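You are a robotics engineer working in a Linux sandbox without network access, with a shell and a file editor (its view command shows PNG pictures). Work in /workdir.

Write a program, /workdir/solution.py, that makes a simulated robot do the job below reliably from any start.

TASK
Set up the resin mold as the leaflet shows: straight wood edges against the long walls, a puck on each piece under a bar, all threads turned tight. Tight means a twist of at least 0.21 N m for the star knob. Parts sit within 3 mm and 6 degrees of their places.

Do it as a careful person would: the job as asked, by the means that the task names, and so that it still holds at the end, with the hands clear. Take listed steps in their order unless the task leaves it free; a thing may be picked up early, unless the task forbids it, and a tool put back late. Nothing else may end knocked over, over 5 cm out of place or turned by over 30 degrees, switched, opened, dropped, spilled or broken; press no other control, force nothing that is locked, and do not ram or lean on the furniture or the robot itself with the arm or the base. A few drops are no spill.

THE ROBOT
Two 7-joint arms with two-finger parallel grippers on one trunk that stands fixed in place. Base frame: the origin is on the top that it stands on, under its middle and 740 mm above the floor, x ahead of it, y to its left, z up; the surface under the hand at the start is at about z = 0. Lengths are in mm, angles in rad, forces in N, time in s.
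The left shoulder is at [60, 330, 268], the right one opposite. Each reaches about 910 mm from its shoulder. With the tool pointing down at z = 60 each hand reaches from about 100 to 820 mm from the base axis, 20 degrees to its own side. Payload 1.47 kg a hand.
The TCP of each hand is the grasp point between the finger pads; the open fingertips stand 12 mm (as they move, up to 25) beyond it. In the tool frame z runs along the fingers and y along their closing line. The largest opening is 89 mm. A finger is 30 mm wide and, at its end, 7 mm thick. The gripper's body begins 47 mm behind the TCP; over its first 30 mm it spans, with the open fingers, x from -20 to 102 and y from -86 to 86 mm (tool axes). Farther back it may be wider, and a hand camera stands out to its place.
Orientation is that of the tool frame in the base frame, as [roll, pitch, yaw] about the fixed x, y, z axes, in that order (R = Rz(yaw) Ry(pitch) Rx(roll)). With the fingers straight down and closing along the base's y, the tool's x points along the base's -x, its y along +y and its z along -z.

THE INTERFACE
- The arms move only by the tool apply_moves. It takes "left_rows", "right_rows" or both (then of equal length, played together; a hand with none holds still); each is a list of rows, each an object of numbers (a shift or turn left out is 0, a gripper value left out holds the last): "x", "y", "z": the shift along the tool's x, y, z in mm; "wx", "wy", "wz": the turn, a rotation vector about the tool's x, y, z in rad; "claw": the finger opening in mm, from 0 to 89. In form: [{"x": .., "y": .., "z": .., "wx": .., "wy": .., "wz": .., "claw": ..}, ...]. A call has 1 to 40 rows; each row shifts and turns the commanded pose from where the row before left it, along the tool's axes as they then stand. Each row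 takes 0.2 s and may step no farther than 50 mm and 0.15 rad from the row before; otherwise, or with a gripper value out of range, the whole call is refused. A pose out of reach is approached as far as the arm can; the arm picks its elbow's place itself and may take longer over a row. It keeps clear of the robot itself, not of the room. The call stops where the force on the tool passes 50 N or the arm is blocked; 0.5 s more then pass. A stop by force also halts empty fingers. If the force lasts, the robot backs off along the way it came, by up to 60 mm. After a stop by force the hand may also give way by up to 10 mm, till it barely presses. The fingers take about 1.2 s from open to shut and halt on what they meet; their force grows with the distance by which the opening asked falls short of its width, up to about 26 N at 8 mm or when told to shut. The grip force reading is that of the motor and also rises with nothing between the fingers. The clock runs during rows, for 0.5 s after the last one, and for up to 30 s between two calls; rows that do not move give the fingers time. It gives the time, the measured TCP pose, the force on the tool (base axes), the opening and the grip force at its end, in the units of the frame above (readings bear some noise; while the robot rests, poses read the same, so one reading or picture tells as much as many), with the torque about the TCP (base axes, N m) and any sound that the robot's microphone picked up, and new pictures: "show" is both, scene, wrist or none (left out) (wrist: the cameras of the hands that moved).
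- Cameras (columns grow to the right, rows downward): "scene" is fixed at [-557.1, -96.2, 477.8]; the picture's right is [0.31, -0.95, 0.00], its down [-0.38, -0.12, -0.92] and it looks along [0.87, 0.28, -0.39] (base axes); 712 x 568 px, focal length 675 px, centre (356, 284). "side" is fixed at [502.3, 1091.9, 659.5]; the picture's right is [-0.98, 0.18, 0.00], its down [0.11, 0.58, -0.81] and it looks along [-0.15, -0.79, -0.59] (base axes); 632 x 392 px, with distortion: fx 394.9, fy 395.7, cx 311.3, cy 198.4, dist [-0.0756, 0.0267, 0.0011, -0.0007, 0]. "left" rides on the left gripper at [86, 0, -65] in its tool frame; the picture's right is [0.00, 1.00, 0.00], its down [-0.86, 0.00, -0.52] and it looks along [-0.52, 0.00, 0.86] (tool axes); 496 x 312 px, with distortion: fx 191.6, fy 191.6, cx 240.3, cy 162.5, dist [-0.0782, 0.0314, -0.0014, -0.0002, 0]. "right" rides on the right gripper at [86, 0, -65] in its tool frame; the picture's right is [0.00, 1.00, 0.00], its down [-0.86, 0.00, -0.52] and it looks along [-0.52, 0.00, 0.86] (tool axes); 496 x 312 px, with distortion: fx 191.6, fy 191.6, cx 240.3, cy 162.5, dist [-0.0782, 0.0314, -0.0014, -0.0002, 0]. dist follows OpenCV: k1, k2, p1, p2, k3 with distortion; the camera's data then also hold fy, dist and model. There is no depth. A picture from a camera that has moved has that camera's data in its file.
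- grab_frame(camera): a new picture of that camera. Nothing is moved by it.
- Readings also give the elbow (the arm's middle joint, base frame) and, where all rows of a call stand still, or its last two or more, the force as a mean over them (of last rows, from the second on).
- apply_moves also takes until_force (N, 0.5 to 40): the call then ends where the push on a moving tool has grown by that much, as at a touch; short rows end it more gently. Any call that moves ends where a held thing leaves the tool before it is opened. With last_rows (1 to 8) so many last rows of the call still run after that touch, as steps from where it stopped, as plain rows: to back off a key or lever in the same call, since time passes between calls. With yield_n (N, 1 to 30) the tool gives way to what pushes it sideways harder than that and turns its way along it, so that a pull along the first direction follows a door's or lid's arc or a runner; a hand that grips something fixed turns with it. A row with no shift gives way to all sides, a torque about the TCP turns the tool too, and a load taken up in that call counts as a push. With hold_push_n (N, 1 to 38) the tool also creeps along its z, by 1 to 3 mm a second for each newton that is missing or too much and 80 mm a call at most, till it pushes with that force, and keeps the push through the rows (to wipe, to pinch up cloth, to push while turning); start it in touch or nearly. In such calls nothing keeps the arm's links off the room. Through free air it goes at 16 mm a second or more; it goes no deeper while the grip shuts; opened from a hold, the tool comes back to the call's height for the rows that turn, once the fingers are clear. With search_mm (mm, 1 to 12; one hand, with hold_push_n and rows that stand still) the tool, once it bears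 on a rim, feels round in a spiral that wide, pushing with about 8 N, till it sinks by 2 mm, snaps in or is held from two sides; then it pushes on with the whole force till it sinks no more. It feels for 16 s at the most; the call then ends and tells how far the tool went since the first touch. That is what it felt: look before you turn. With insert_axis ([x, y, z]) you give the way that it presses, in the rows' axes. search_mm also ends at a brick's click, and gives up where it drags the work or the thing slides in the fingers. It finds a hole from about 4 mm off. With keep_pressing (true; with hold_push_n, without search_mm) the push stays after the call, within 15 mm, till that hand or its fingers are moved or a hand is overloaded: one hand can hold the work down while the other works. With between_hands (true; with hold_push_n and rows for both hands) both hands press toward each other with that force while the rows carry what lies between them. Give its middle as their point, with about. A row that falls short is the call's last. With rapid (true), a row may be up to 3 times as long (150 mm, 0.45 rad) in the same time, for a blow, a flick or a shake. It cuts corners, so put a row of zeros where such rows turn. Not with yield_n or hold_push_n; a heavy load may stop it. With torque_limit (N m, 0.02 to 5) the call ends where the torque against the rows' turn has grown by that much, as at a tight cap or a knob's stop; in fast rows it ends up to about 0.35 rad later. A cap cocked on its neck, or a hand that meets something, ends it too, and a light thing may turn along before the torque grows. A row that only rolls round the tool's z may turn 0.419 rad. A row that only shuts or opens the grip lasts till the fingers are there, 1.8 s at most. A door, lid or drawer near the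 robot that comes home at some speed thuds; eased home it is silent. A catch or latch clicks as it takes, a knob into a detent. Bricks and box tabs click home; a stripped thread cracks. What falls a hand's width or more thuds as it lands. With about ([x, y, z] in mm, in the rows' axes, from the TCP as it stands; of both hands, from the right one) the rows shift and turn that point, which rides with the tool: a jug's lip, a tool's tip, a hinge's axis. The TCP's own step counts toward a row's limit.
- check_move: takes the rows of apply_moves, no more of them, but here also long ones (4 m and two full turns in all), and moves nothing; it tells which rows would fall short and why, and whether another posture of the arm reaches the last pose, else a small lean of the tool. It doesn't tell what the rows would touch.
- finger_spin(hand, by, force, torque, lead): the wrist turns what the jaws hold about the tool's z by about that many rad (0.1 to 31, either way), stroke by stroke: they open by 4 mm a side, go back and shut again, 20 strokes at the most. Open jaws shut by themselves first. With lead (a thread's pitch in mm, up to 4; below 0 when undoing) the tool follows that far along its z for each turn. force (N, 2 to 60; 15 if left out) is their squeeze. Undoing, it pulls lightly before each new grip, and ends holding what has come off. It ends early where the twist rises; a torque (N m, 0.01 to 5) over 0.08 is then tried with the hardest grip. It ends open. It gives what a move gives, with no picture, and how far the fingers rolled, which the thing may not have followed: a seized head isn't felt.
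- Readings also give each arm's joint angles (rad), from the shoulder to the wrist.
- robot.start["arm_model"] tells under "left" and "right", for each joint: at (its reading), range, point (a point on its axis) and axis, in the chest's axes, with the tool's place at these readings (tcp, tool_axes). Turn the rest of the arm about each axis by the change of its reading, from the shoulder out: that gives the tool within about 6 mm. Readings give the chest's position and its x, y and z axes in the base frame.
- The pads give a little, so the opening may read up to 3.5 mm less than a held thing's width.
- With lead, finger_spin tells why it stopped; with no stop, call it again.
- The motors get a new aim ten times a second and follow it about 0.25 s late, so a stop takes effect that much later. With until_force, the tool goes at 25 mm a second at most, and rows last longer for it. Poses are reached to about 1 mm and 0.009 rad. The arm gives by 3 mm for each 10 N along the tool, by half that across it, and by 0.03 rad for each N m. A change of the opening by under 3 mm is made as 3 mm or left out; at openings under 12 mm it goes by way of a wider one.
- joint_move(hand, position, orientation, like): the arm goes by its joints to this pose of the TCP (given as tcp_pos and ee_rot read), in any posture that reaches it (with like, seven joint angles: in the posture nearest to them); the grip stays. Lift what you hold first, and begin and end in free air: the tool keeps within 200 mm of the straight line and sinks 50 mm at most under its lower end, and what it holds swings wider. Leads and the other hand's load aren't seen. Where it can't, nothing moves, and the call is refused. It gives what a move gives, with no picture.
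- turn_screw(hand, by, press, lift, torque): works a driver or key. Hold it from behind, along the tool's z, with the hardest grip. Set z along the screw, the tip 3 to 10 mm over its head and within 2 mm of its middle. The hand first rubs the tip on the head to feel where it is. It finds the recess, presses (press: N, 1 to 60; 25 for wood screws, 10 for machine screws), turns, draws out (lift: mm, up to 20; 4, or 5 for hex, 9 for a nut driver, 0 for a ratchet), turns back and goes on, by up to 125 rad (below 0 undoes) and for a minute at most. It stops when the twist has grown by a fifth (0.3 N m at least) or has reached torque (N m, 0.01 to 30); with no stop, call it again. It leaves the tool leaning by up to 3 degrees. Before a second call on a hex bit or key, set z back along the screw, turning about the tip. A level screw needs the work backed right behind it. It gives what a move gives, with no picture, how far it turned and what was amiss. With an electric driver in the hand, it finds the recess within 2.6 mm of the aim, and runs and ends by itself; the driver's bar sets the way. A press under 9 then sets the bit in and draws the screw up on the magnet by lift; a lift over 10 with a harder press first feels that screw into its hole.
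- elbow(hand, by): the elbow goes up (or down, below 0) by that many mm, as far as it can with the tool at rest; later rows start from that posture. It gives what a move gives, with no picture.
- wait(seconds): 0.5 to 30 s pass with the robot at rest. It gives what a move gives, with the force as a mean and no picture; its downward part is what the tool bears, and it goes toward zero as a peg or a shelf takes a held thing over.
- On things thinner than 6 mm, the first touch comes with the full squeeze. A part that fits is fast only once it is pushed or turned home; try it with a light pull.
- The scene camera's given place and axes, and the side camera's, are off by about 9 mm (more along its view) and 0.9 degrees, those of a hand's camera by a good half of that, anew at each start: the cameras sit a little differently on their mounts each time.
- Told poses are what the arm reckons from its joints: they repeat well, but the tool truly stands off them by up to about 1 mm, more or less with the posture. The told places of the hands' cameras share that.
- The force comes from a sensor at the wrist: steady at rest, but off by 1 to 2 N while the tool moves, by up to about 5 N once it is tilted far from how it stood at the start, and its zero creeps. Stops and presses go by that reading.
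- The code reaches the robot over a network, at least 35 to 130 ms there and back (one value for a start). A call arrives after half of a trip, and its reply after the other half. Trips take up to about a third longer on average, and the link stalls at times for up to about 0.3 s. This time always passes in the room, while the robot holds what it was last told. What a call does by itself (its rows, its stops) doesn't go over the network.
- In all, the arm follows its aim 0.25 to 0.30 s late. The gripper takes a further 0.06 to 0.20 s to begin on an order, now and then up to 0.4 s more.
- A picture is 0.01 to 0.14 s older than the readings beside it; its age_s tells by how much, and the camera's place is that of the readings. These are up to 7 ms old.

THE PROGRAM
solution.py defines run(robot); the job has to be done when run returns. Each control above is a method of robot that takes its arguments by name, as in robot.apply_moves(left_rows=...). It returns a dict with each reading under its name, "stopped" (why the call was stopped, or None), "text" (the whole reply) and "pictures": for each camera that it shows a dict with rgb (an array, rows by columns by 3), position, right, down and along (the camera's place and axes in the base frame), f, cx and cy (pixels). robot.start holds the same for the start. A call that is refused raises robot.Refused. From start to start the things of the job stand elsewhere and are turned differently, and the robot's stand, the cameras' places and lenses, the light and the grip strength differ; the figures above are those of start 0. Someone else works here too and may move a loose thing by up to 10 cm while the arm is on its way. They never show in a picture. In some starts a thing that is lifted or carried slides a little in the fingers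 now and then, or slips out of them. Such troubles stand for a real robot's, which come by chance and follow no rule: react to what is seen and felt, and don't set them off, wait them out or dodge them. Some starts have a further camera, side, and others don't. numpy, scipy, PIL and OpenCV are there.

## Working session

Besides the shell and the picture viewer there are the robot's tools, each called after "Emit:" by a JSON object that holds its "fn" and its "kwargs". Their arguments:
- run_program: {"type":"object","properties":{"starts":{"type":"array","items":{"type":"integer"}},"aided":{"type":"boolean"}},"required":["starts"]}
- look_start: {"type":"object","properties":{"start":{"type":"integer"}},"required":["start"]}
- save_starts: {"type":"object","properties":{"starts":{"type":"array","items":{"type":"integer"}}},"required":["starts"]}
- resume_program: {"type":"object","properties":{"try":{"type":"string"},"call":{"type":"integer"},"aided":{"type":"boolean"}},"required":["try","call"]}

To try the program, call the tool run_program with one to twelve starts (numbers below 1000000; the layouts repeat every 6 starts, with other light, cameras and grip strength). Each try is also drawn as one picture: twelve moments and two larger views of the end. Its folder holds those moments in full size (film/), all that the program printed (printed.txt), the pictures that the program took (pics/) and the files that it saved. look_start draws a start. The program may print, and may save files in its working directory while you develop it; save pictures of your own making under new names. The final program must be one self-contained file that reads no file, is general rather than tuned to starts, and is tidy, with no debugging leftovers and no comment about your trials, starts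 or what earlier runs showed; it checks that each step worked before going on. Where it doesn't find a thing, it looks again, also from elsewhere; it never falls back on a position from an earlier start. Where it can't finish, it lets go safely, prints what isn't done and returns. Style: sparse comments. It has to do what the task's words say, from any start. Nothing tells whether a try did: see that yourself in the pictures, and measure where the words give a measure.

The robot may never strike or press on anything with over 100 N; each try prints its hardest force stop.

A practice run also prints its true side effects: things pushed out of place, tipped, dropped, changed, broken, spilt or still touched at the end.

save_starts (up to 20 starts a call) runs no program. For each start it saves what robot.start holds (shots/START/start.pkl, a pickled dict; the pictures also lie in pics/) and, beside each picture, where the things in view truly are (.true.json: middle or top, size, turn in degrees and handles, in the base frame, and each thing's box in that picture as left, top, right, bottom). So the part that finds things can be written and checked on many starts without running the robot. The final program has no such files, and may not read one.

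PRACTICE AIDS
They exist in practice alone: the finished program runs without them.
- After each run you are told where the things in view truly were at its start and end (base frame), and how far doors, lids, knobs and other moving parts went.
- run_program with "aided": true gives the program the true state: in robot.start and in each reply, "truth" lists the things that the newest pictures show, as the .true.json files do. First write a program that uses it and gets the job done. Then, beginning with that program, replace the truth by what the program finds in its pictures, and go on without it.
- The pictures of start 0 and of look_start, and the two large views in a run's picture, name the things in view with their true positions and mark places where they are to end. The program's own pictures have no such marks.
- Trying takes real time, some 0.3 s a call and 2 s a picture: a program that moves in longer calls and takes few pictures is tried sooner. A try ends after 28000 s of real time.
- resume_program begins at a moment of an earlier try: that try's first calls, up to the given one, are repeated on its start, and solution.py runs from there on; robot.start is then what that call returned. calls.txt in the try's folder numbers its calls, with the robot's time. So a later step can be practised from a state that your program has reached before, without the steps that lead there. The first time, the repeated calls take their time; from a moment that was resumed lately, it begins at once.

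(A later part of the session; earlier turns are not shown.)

View /workdir/view/a.png

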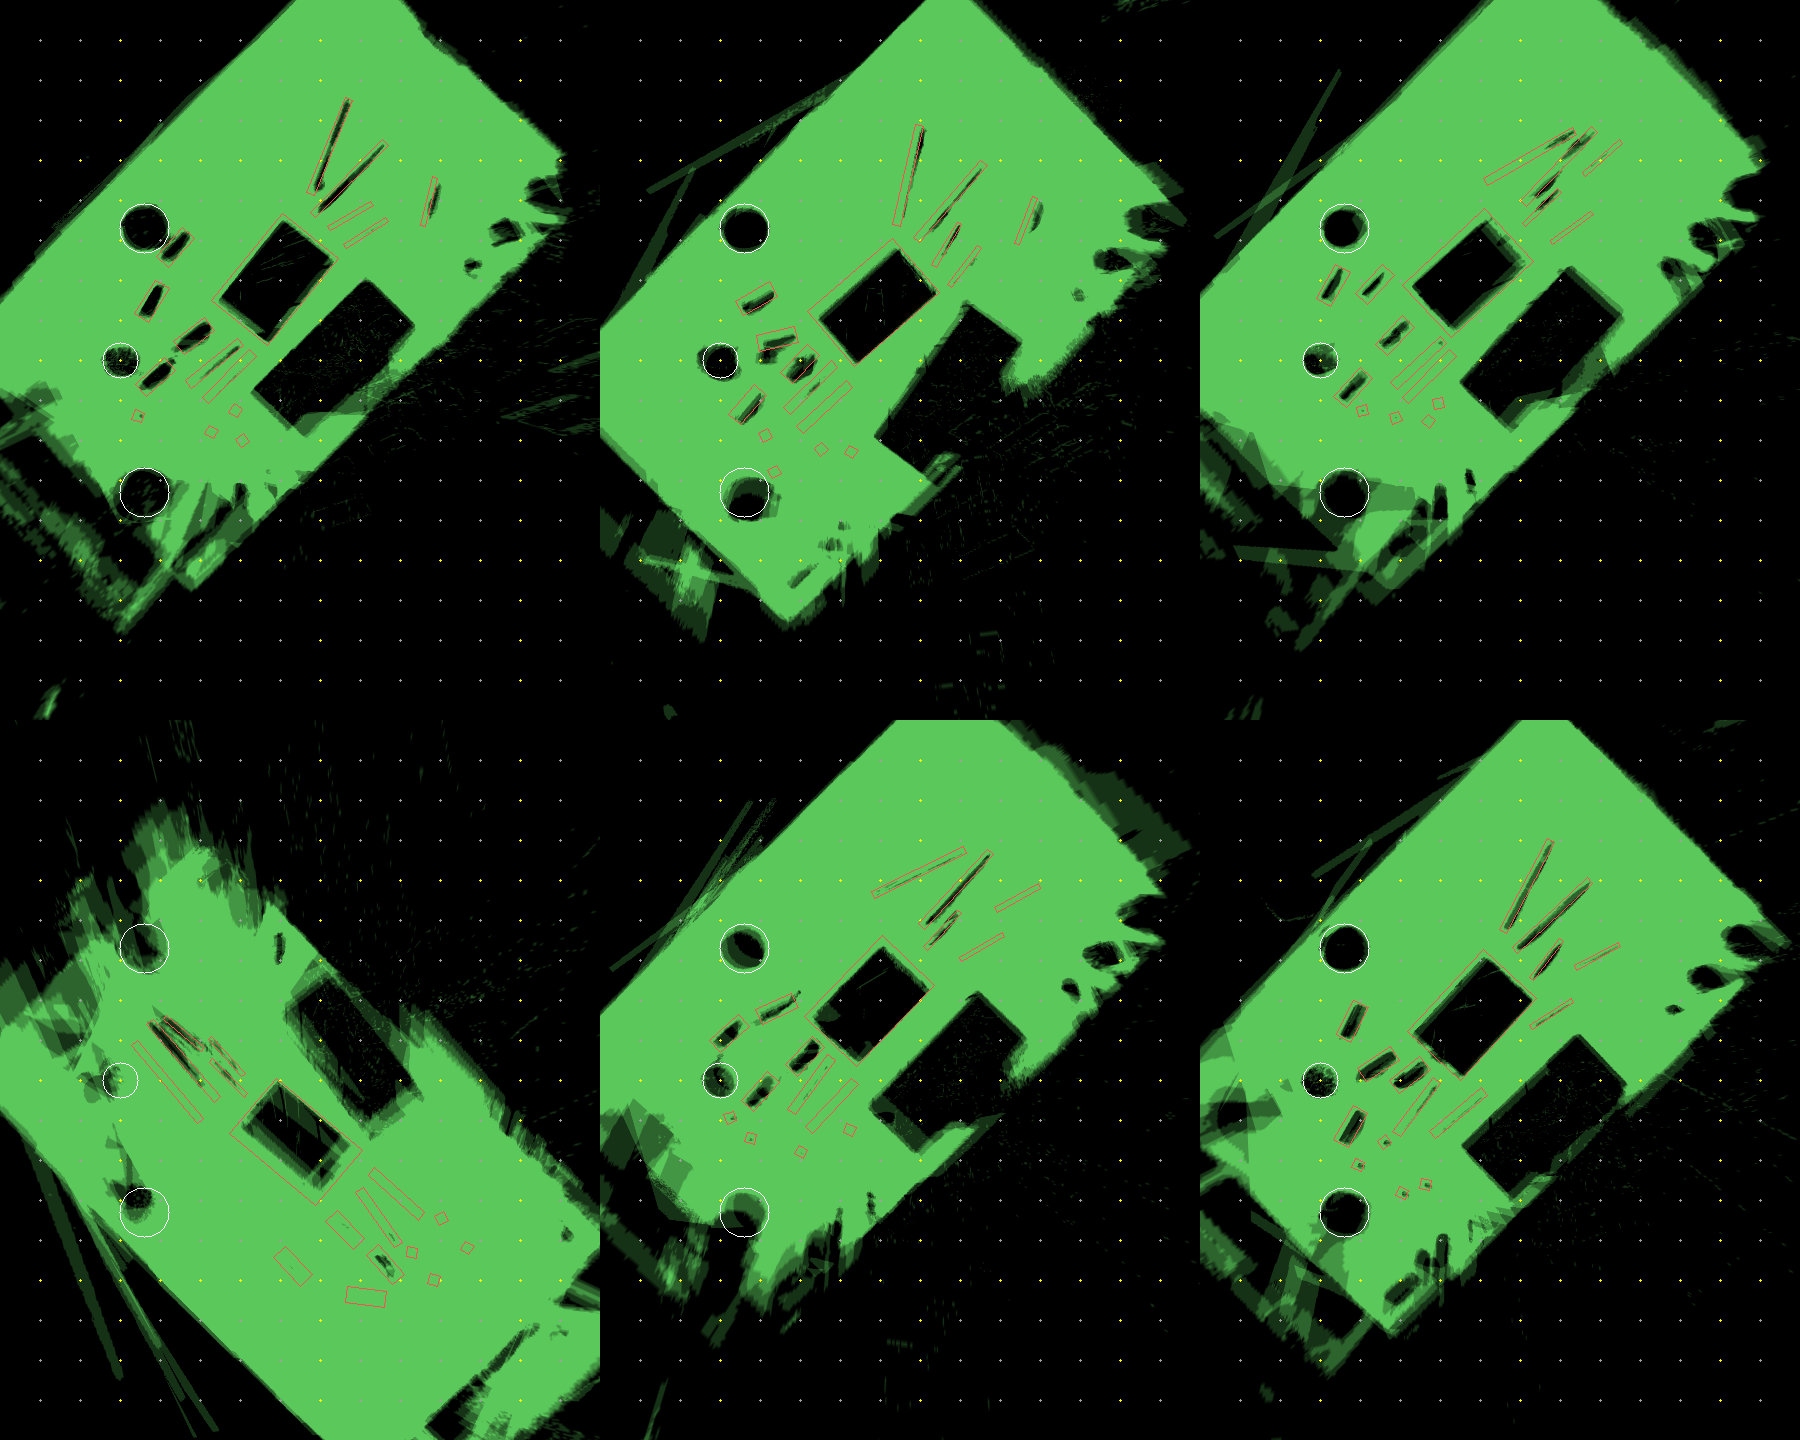

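View /workdir/view/b.png

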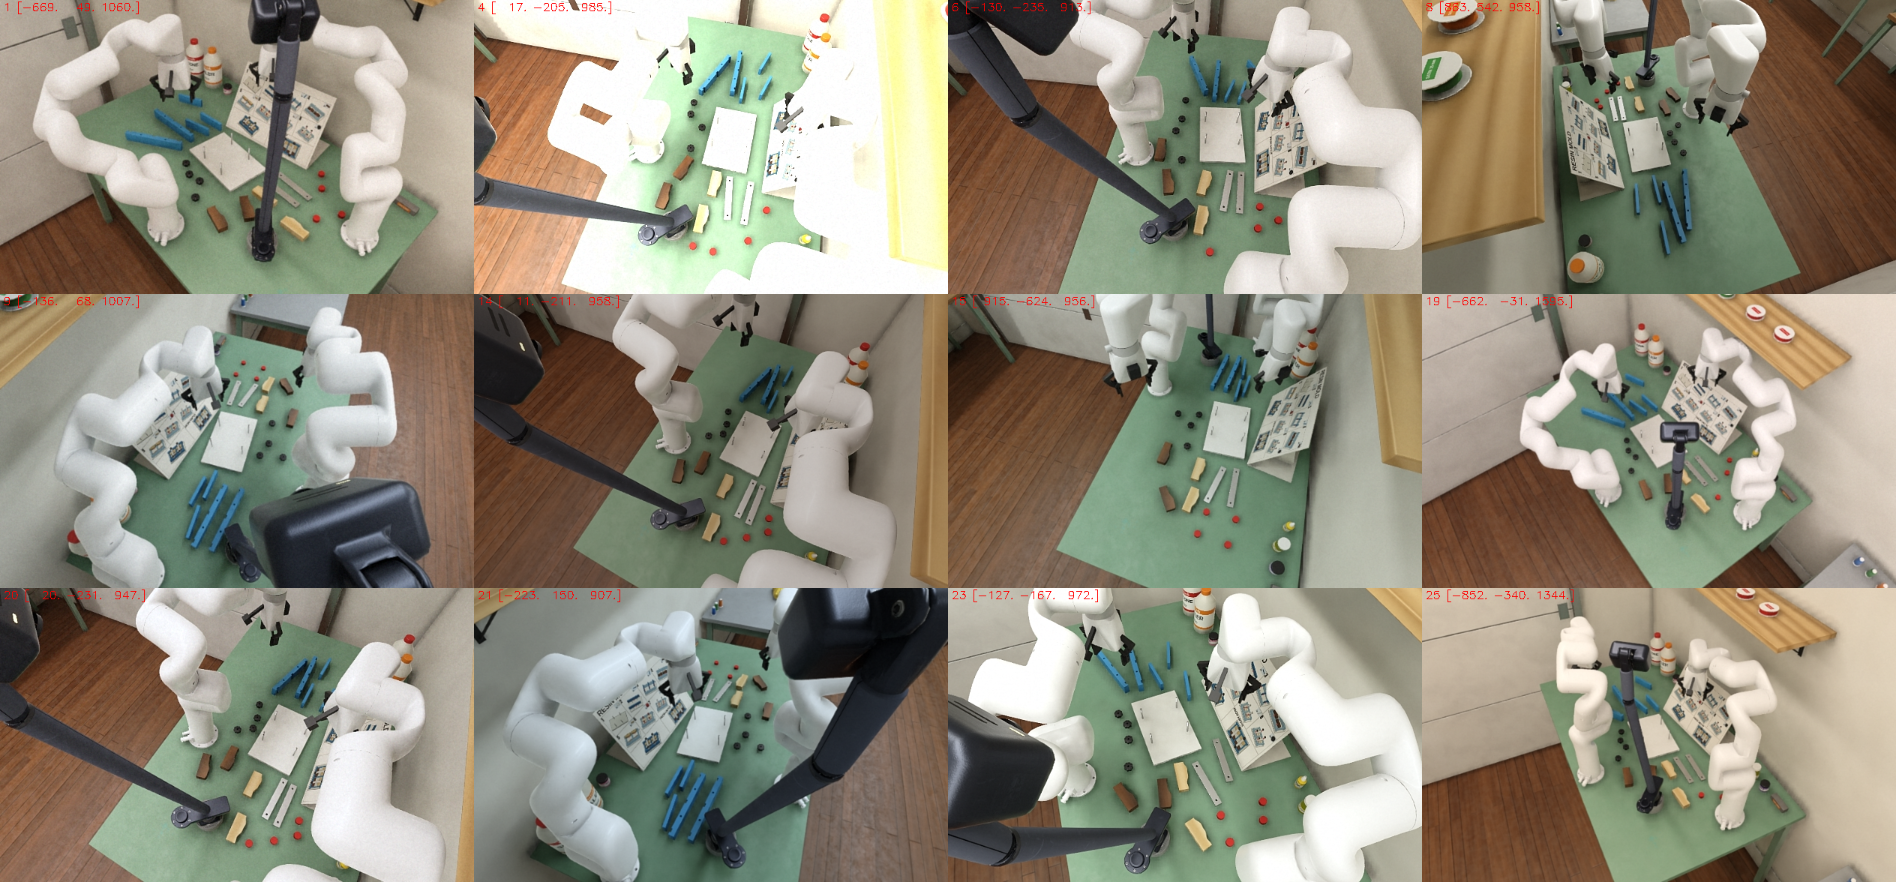

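```bash
cd /workdir; ls dev tools runs; cat dev/kin.py
```

```text
dev:
__pycache__
cal0.py
cal_left0.pkl
geo0.py
geo1.py
geo2.py
kin.py
kin0.py
mini.py
mini2.py
ov.py
room.py
t_kin.py

runs:
002_start1
003_start0
004_start0
005_start0
006_start0

tools:
grid.py
mont.py
truth.py
import numpy as np
from scipy.spatial.transform import Rotation as Rot

UPPER = np.array([52.5, 0, 293.0])
FORE = np.array([-77.5, 0, 342.5])
HAND = np.array([-76.0, 0, 246.8])
FLIP = np.diag([-1.0, -1.0, 1.0])


def rz(a):
    c, s, o = np.cos(a), np.sin(a), np.zeros_like(a, float)
    return np.stack([c, -s, o, s, c, o, o, o, o + 1], -1).reshape(np.shape(a) + (3, 3))


def ry(a):
    c, s, o = np.cos(a), np.sin(a), np.zeros_like(a, float)
    return np.stack([c, o, s, o, o + 1, o, -s, o, c], -1).reshape(np.shape(a) + (3, 3))


def norm(v):
    return np.linalg.norm(v, axis=-1)


def unit(v):
    v = np.asarray(v, float)
    return v / np.maximum(norm(v), 1e-9)[..., None]


class Chain:
    def __init__(self, start, hand):
        model = start["arm_model"][hand]
        self.shoulder = np.add(model["point"][0], start["chest position"])
        self.range = np.array(model["range"])
        up = np.sign(model["axis"][0][2])
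        self.sign = np.array([up, 1, up, 1, up, 1, up])

    def frames(self, q):
        q = np.asarray(q) * self.sign
        R, axes = np.eye(3), []
        for j in range(7):
            R = R @ (ry if j % 2 else rz)(q[..., j])
            axes.append(R)
        elbow = self.shoulder + axes[2] @ UPPER
        wrist = elbow + axes[3] @ FORE
        return axes, elbow, wrist, wrist + axes[5] @ HAND, R @ FLIP

    def pose(self, q):
        return self.frames(q)[3:]

    def postures(self, p, R, margin=0.15, count=244):
        """All postures for a tool pose, sampled over the last joint."""
        q7 = np.linspace(-3.0, 3.0, count)
        R6 = R @ FLIP @ rz(-q7)
        reach = p - R6 @ HAND - self.shoulder
        l1, l2 = norm(UPPER), norm(FORE)
        bend = (norm(reach) ** 2 - l1 ** 2 - l2 ** 2) / (2 * l1 * l2)
        keep = abs(bend) < 1
        q7, R6, u = q7[keep], R6[keep], unit(reach[keep])
        q4 = np.arccos(bend[keep]) + np.arctan2(UPPER[0], UPPER[2]) - np.arctan2(FORE[0], FORE[2])
        w = unit(UPPER + ry(q4) @ FORE)
        fore = ry(q4)[..., 2]
        along = (fore * w).sum(-1)
        across = fore - along[:, None] * w
        lean = (R6[..., 1] * u).sum(-1)
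        e1 = R6[..., 1] - lean[:, None] * u
        cos = -along * lean / np.maximum(norm(across) * norm(e1), 1e-9)
        e1, across = unit(e1), unit(across)
        out = []
        for side in (1, -1):
            n = cos[:, None] * e1 + side * np.sqrt(np.clip(1 - cos ** 2, 0, 1))[:, None] * np.cross(u, e1)
            R3 = np.stack([u, n, np.cross(u, n)], -1) @ np.stack([w, across, np.cross(w, across)], -2)
            M = np.swapaxes(R3 @ ry(q4), -1, -2) @ R6
            q5, q6 = np.arctan2(-M[:, 0, 1], M[:, 1, 1]), np.arctan2(-M[:, 2, 0], M[:, 2, 2])
            for s in (1, -1):
                q1 = np.arctan2(s * R3[:, 1, 2], s * R3[:, 0, 2])
                q2 = s * np.arccos(np.clip(R3[:, 2, 2], -1, 1))
                q3 = np.arctan2(s * R3[:, 2, 1], -s * R3[:, 2, 0])
                out.append((np.stack([q1, q2, q3, q4, q5, q6, q7], -1) * self.sign)[abs(cos) <= 1])
        q = np.concatenate(out)
        return q[self.slack(q) > margin]

    def slack(self, q):
        return np.minimum(q - self.range[:, 0], self.range[:, 1] - q).min(-1)

    def jacobian(self, q):
        axes, elbow, wrist, p, R = self.frames(q)
        at = [self.shoulder] * 3 + [elbow, wrist, wrist, p]
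        cols = []
        for j in range(7):
            a = axes[j][..., 1 if j % 2 else 2] * self.sign[j]
            cols.append(np.concatenate([np.cross(a, p - at[j]) / 300, a], -1))
        return np.stack(cols, -1), p, R

    def follow(self, q, p, R, steps=3):
        for _ in range(steps):
            J, p0, R0 = self.jacobian(q)
            e = np.concatenate([(p - p0) / 300, Rot.from_matrix(R @ np.swapaxes(R0, -1, -2)).as_rotvec()], -1)
            Jt = np.swapaxes(J, -1, -2)
            q = q + (Jt @ np.linalg.solve(J @ Jt + 1e-4 * np.eye(6), e[..., None]))[..., 0]
        return q
```

```bash
cd /workdir; cat dev/mini.py dev/mini2.py dev/cal0.py dev/ov.py; cat tools/*.py
```

```text
import numpy as np, cv2, pickle, time
from scipy.spatial.transform import Rotation as Ro
np.set_printoptions(precision=2, suppress=True, linewidth=160)
def unit(v): v=np.asarray(v,float); return v/np.linalg.norm(v)
def down(yaw):
    c,s=np.cos(yaw),np.sin(yaw)
    return np.array([[c,s,0],[s,-c,0],[0,0,-1.]])
CAMP=np.array([86,0,-65.]); CAMR=np.array([[0,1,0],[-.856,0,-.517],[-.517,0,.856]]).T
def cam_pose(cpos,along,toolx_hint):
    a=unit(along); d=-np.asarray(toolx_hint,float); d=unit(d-a*(d@a)); r=np.cross(d,a)
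    R=np.array([r,d,a]).T@CAMR.T; R=Ro.from_matrix(R).as_matrix()
    return np.asarray(cpos)-R@CAMP,R
class B:
    def __init__(s,robot): s.r=robot; s.last=robot.start; s.shots=[]
    def pose(s,h): return np.array(s.last[h+'_tcp_pos'],float),Ro.from_euler('xyz',s.last[h+'_ee_rot']).as_matrix()
    def rows(s,h,p,R,step=45,astep=.14,frm=None):
        p0,R0=frm or s.pose(h); rv=Ro.from_matrix(R0.T@R).as_rotvec()
        n=max(1,int(np.ceil(max(np.linalg.norm(p-p0)/step,np.linalg.norm(rv)/astep))))
        out=[]
        for i in range(n):
            Ri=R0@Ro.from_rotvec(rv*i/n).as_matrix(); d=Ri.T@(p-p0)/n
            out.append(dict(zip(('x','y','z','wx','wy','wz'),map(float,[*d,*(rv/n)]))))
        return out
    def do(s,h,rows,**k):
        t=time.time()
        s.last=s.r.apply_moves(**{h+'_rows':rows},**k)
        p,R=s.pose(h)
        print(h,'t',s.last['time_s'],'p',p,'rot',s.last[h+'_ee_rot'],'F',s.last[h+'_wrist_force'],'T',s.last[h+'_torque'],'w',s.last[h+'_gripper_width'],s.last[h+'_finger_force'],'q',s.last[h+'_joint angles'],'stop',s.last['stopped'],'real %.1f'%(time.time()-t))
        return s.last
    def go(s,h,p,R,step=45,**k):
        p=np.asarray(p,float); rows=s.rows(h,p,R,step)
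        print('go',p)
        for i in range(0,len(rows),40): s.do(h,rows[i:i+40],**k)
    def shot(s,h):
        r=s.r.grab_frame(camera=h); s.shots.append((h,r)); return r
    def save(s,n='shots.pkl'): pickle.dump(s.shots,open(n,'wb'))
import sys; sys.path.insert(0,'/workdir/dev')
from mini import *
from kin import Chain,norm,Rot,rz,ry
class B2(B):
    def __init__(s,robot):
        super().__init__(robot); s.C={h:Chain(robot.start,h) for h in ('left','right')} if 'arm_model' in robot.start else {h:Chain(pickle.load(open('/workdir/shots/0/start.pkl','rb')),h) for h in ('left','right')}
    def q(s,h): return np.array(s.last[h+'_joint angles'])
    def jgo(s,h,p,R,force=False):
        p=np.asarray(p,float); c=s.C[h]; q=s.q(h); p0,R0=s.pose(h); rv=Ro.from_matrix(R0.T@R).as_rotvec(); ok=not force
        for t in np.linspace(0,1,30):
            q=c.follow(q,p0+t*(p-p0),R0@Ro.from_rotvec(rv*t).as_matrix())
            if c.slack(q)<.25 or c.frames(q)[1][2]<430: ok=False
        if ok: s.go(h,p,R); return True
        Q=c.postures(p,R)
        if not len(Q): print('NO POSTURE',p); return False
        cost=-c.frames(Q)[1][:,2]/30+norm(Q-s.q(h))*.5+3*(c.slack(Q)<.3)
        q=Q[cost.argmin()]; t=time.time()
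        try: s.last=s.r.joint_move(hand=h,position=p.tolist(),orientation=Ro.from_matrix(R).as_euler('xyz').tolist(),like=q.tolist())
        except s.r.Refused as e: print('REFUSED',p,e); return False
        print('joint_move',p,q,'->',s.pose(h)[0],s.q(h),'t',s.last['time_s'],s.last['stopped'],'real %.1f'%(time.time()-t)); return True
    def view(s,h,pt,yaw,dist,tilt,tag=''):
        yaw,tilt=np.radians([yaw,tilt])
        x=np.array([np.cos(yaw),np.sin(yaw),0]); a=-x*np.sin(tilt)+np.array([0,0,-np.cos(tilt)])
        p,R=cam_pose(np.array(pt,float)-a*dist,a,x)
        if s.jgo(h,p,R): s.snap(h,tag)
    def snap(s,h,tag=''):
        s.do(h,[{},{}]); r=s.r.grab_frame(camera=h); s.shots.append((h,r,s.last,tag))
import pickle,numpy as np,cv2,sys
from scipy.spatial.transform import Rotation as Ro
from scipy.optimize import least_squares
from scipy.ndimage import map_coordinates
np.set_printoptions(precision=3, suppress=True, linewidth=160)
CAMP=np.array([86,0,-65.]); 
def frame(pic):
    R=np.array([pic['right'],pic['down'],pic['along']]).T
    return np.array(pic['position']),Ro.from_matrix(R).as_matrix()
def proj(pic,c,P,fr=None,ex=None):
    p,R=fr or frame(pic)
    p=p+R@c[:3]; R=R@Ro.from_rotvec(c[3:6]).as_matrix()
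    if ex is not None: p=p+ex[:3]; R=Ro.from_rotvec(ex[3:]).as_matrix()@R
    X=(P-p)@R; x=X[:,0]/X[:,2]; y=X[:,1]/X[:,2]; r2=x*x+y*y
    k1,k2,p1,p2,_=pic['dist']; k1=k1+c[9]; k2=k2+c[10]
    g=1+k1*r2+k2*r2*r2
    xd=x*g+2*p1*x*y+p2*(r2+2*x*x); yd=y*g+p1*(r2+2*y*y)+2*p2*x*y
    f=pic['f']*(1+c[6])
    return np.c_[f*xd+pic['cx']+c[7],f*yd+pic['cy']+c[8]]
def rect(w,h,n=30):
    P=[];N=[];T=[]
    cs=np.array([[w,h],[-w,h],[-w,-h],[w,-h]])
    for i in range(4):
        a,b=cs[i],cs[(i+1)%4]; t=np.linspace(.04,.96,n)[:,None]; d=(b-a)/np.linalg.norm(b-a)
        P.append(a+t*(b-a)); T.append(np.tile(d,(n,1))); N.append(np.tile([d[1],-d[0]],(n,1)))
    return map(np.vstack,(P,N,T))
def world(P,b,z):
    c,s=np.cos(b[2]),np.sin(b[2]); return np.c_[P@np.array([[c,s],[-s,c]])+b[:2],np.full(len(P),z)]
def measure(pic,c,b,z,rng):
    P,N,T=rect(140,90); W=world(P,b,z); Wn=world(P+N,b,z)-W; Wt=world(P+T,b,z)
    ok=((frame(pic)[0]-W)*Wn).sum(1)<0
    u=proj(pic,c,W); t=proj(pic,c,Wt)-u; t/=np.linalg.norm(t,axis=1)[:,None]; n=np.c_[t[:,1],-t[:,0]]
    n*=np.sign(((proj(pic,c,W+Wn)-u)*n).sum(1))[:,None]
    s=np.arange(-rng-3,rng+3.01,.25); Q=u[:,None]+s[None,:,None]*n[:,None]
    im=pic['rgb'].astype(np.float32)
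    prof=np.stack([map_coordinates(im[...,k],[Q[...,1],Q[...,0]],order=1) for k in range(3)],-1)
    ok&=(Q[...,0].min(1)>1)&(Q[...,0].max(1)<494)&(Q[...,1].min(1)>1)&(Q[...,1].max(1)<310)
    L=prof[...,0]+prof[...,2]; g=L[:,:-6]-L[:,6:]; g[:,:9]=0; g[:,-9:]=0
    k=g.argmax(1); out=[]
    for i in np.nonzero(ok)[0]:
        j=k[i]; w=np.clip(g[i,max(0,j-6):j+7]-.4*g[i,j],0,None); e=(w*s[3:-3][max(0,j-6):j+7]).sum()/max(w.sum(),1e-9)
        o=prof[i,min(j+3+10,len(s)-1)]
        if g[i,j]>40 and o[1]>o[0]*1.08 and o[1]>o[2]*1.08 and o[1]>40: out.append([*P[i],*(u[i]+e*n[i]),*n[i]])
    return np.array(out).reshape(-1,6)
if __name__=='__main__':
  S=pickle.load(open('/workdir/runs/004_start0/shots.pkl','rb'))[:14]
  pics=[s[1]['pictures'][s[0]] for s in S]
  for mode in ('cam','tcp'):
    def fr(i):
        if mode=='cam': return frame(pics[i])
        l=S[i][2]; R=Ro.from_euler('xyz',l['left_ee_rot']).as_matrix()
        a=np.arctan2(.517,.856); CR=np.array([[0,1,0],[-np.cos(a),0,-np.sin(a)],[-np.sin(a),0,np.cos(a)]]).T
        return np.array(l['left_tcp_pos'])+R@CAMP,R@CR
    for free in (6,7,9,11):
        x=np.r_[388,201,np.radians(-129),12,np.zeros(11)]
        for rng in (12,6,3,2):
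            M=[measure(p,x[4:],x[:3],x[3],rng) for p in pics]
            def res(v,split=False):
                y=np.r_[v,np.zeros(11-free)]
                r=[((proj(p,y[4:],world(m[:,:2],y[:3],y[3]),fr(i))-m[:,2:4])*m[:,4:]).sum(1) for i,(p,m) in enumerate(zip(pics,M))]
                return r if split else np.concatenate(r)
            r=least_squares(res,x[:4+free],loss='cauchy',f_scale=max(.3,rng/6),x_scale='jac'); x[:4+free]=r.x
        print(mode,free,x,'mad',1.48*np.median(abs(r.fun)),len(r.fun))
    if mode=='cam': pickle.dump(x,open('/workdir/dev/cal_left0.pkl','wb'))
    # per view pose residual
    for i,(p,m) in enumerate(zip(pics,M)):
        f=lambda e:((proj(p,x[4:],world(m[:,:2],x[:3]+e,x[3]),fr(i))-m[:,2:4])*m[:,4:]).sum(1)
        q=least_squares(f,np.zeros(3),loss='cauchy',f_scale=.3,x_scale='jac'); print('  ',i,len(m),q.x*[1,1,57.3],1.48*np.median(abs(q.fun)).round(3))
from kin import *
import pickle,cv2,sys
# (link, from, to, radius); link frames at shoulder (-1,0,1), elbow (2,3), wrist (4,5)
CAPS=[(-1,(0,0,-262),(0,0,-110),46),(0,(0,0,-110),(0,20,0),46),(1,(0,-72,0),(0,-72,95),46),(1,(0,-72,95),(0,0,115),46),(1,(0,0,115),(0,0,190),45),
(2,(-52.5,0,-100),(-52.5,0,-70),45),(2,(-52.5,0,-70),(0,20,0),44),(3,(0,-55,0),(-77.5,-35,70),43),(3,(-77.5,-35,70),(-77.5,0,100),42),(3,(-77.5,0,100),(-77.5,0,170),40),
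(4,(0,0,-170),(0,40,-110),35),(4,(0,40,-110),(0,40,0),34),(5,(0,-25,0),(-76,0,0),42),(5,(-76,0,0),(-76,0,100),40)]
def spheres(c,q):
    ax,e,w,p,R=c.frames(q); out=[]
    for l,a,b,r in CAPS:
        o=c.shoulder if l<2 else e if l<4 else w; M=np.eye(3) if l<0 else ax[l]
        for t in np.linspace(0,1,5): out.append([*(o+M@((np.array(a)*(1-t)+t*np.array(b))*[1,-c.sign[0],1])),r])
    return np.array(out)
def pj(pic,P):
    R=np.array([pic['right'],pic['down'],pic['along']]); X=(P-pic['position'])@R.T; x=X[:,:2]/X[:,2:]
    d=pic.get('dist',np.zeros(5)); r2=(x**2).sum(1)[:,None]; x=x*(1+d[0]*r2+d[1]*r2*r2)
    return x*pic['f']+[pic['cx'],pic['cy']],pic['f']/X[:,2]
ims=[]
for s,cam in ((1,'scene'),(4,'scene'),(3,'scene'),(1,'side'),(5,'side'),(7,'side')):
    d=pickle.load(open(f'/workdir/shots/{s}/start.pkl','rb')); pic=d['pictures'][cam]; im=pic['rgb'].copy()
    for h in ('left','right'):
        S=spheres(Chain(d,h),d[h+'_joint angles']); u,k=pj(pic,S[:,:3]); m=np.zeros(im.shape[:2],np.uint8)
        for (x,y),r in zip(u,k*S[:,3]):
            if r>0: cv2.circle(m,(int(x),int(y)),int(r),1,-1)
        cv2.drawContours(im,cv2.findContours(m,cv2.RETR_LIST,1)[0],-1,(255,0,0),1)
    ims.append(cv2.resize(im,(660,int(im.shape[0]*660/im.shape[1]))))
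cv2.imwrite('/workdir/view/a.png',np.vstack([np.hstack(ims[:3]),np.hstack(ims[3:])])[...,::-1])
import sys,cv2,numpy as np
# grid.py out cols scale rot180 files...
out,cols,sc,rot=sys.argv[1],int(sys.argv[2]),float(sys.argv[3]),int(sys.argv[4])
ims=[cv2.imread(f) for f in sys.argv[5:]]
ims=[cv2.resize(i[::-1,::-1] if rot else i,None,fx=sc,fy=sc,interpolation=cv2.INTER_CUBIC if sc>1 else cv2.INTER_AREA) for i in ims]
h=max(i.shape[0] for i in ims); w=max(i.shape[1] for i in ims)
M=np.zeros((h*((len(ims)+cols-1)//cols),w*cols,3),np.uint8)
for k,i in enumerate(ims):
    i=np.ascontiguousarray(i); cv2.putText(i,sys.argv[5+k].split('/')[-1][:-4],(4,14),0,.45,(0,255,255),1)
    M[k//cols*h:k//cols*h+i.shape[0],k%cols*w:k%cols*w+i.shape[1]]=i
cv2.imwrite(out,M)
import sys, pickle, cv2, numpy as np
def load(s): return pickle.load(open(f'/workdir/shots/{s}/start.pkl','rb'))
if __name__=='__main__':
    for cam in ['scene','side','left','right']:
        ims=[]
        for s in range(12):
            d=load(s)
            if cam in d: ims.append(d[cam]['rgb'])
            elif 'pictures' in d and cam in d['pictures']: ims.append(d['pictures'][cam]['rgb'])
            else: print('no',cam,s)
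        print(cam,[i.shape for i in ims])
        h=max(i.shape[0] for i in ims); w=max(i.shape[1] for i in ims)
        for part in range(2):
            M=np.zeros((h*2,w*3,3),np.uint8)
            for k,i in enumerate(ims[part*6:part*6+6]):
                M[k//3*h:k//3*h+i.shape[0],k%3*w:k%3*w+i.shape[1]]=i
            cv2.imwrite(f'/workdir/view/m_{cam}{part}.png',M[:,:,::-1])
import json,glob,sys
def truth(s):
    out=[]
    for f in glob.glob(f'/workdir/shots/{s}/pics/*.true.json'):
        for t in json.load(open(f))['things']:
            t=dict(t); t.pop('box',None)
            if t not in out: out.append(t)
    return sorted(out,key=lambda t:t['name'])
if __name__=='__main__':
    import pickle
    for s in map(int,sys.argv[1:]):
        d=pickle.load(open(f'/workdir/shots/{s}/start.pkl','rb'))
        print('start',s,d['left_tcp_pos'],d['right_tcp_pos'],d['left_joint angles'],d['right_joint angles'],d['pictures']['scene']['position'],d['pictures']['side']['position'])
        print('  '+'; '.join(f"{t['name']} {t['centre'][0]:.0f},{t['centre'][1]:.0f} y{t['yaw']:.0f}" for t in truth(s)))
        print('  ',{(t['name'],tuple(t['size'])) for t in truth(s)}, {k for t in truth(s) for k in t})
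```

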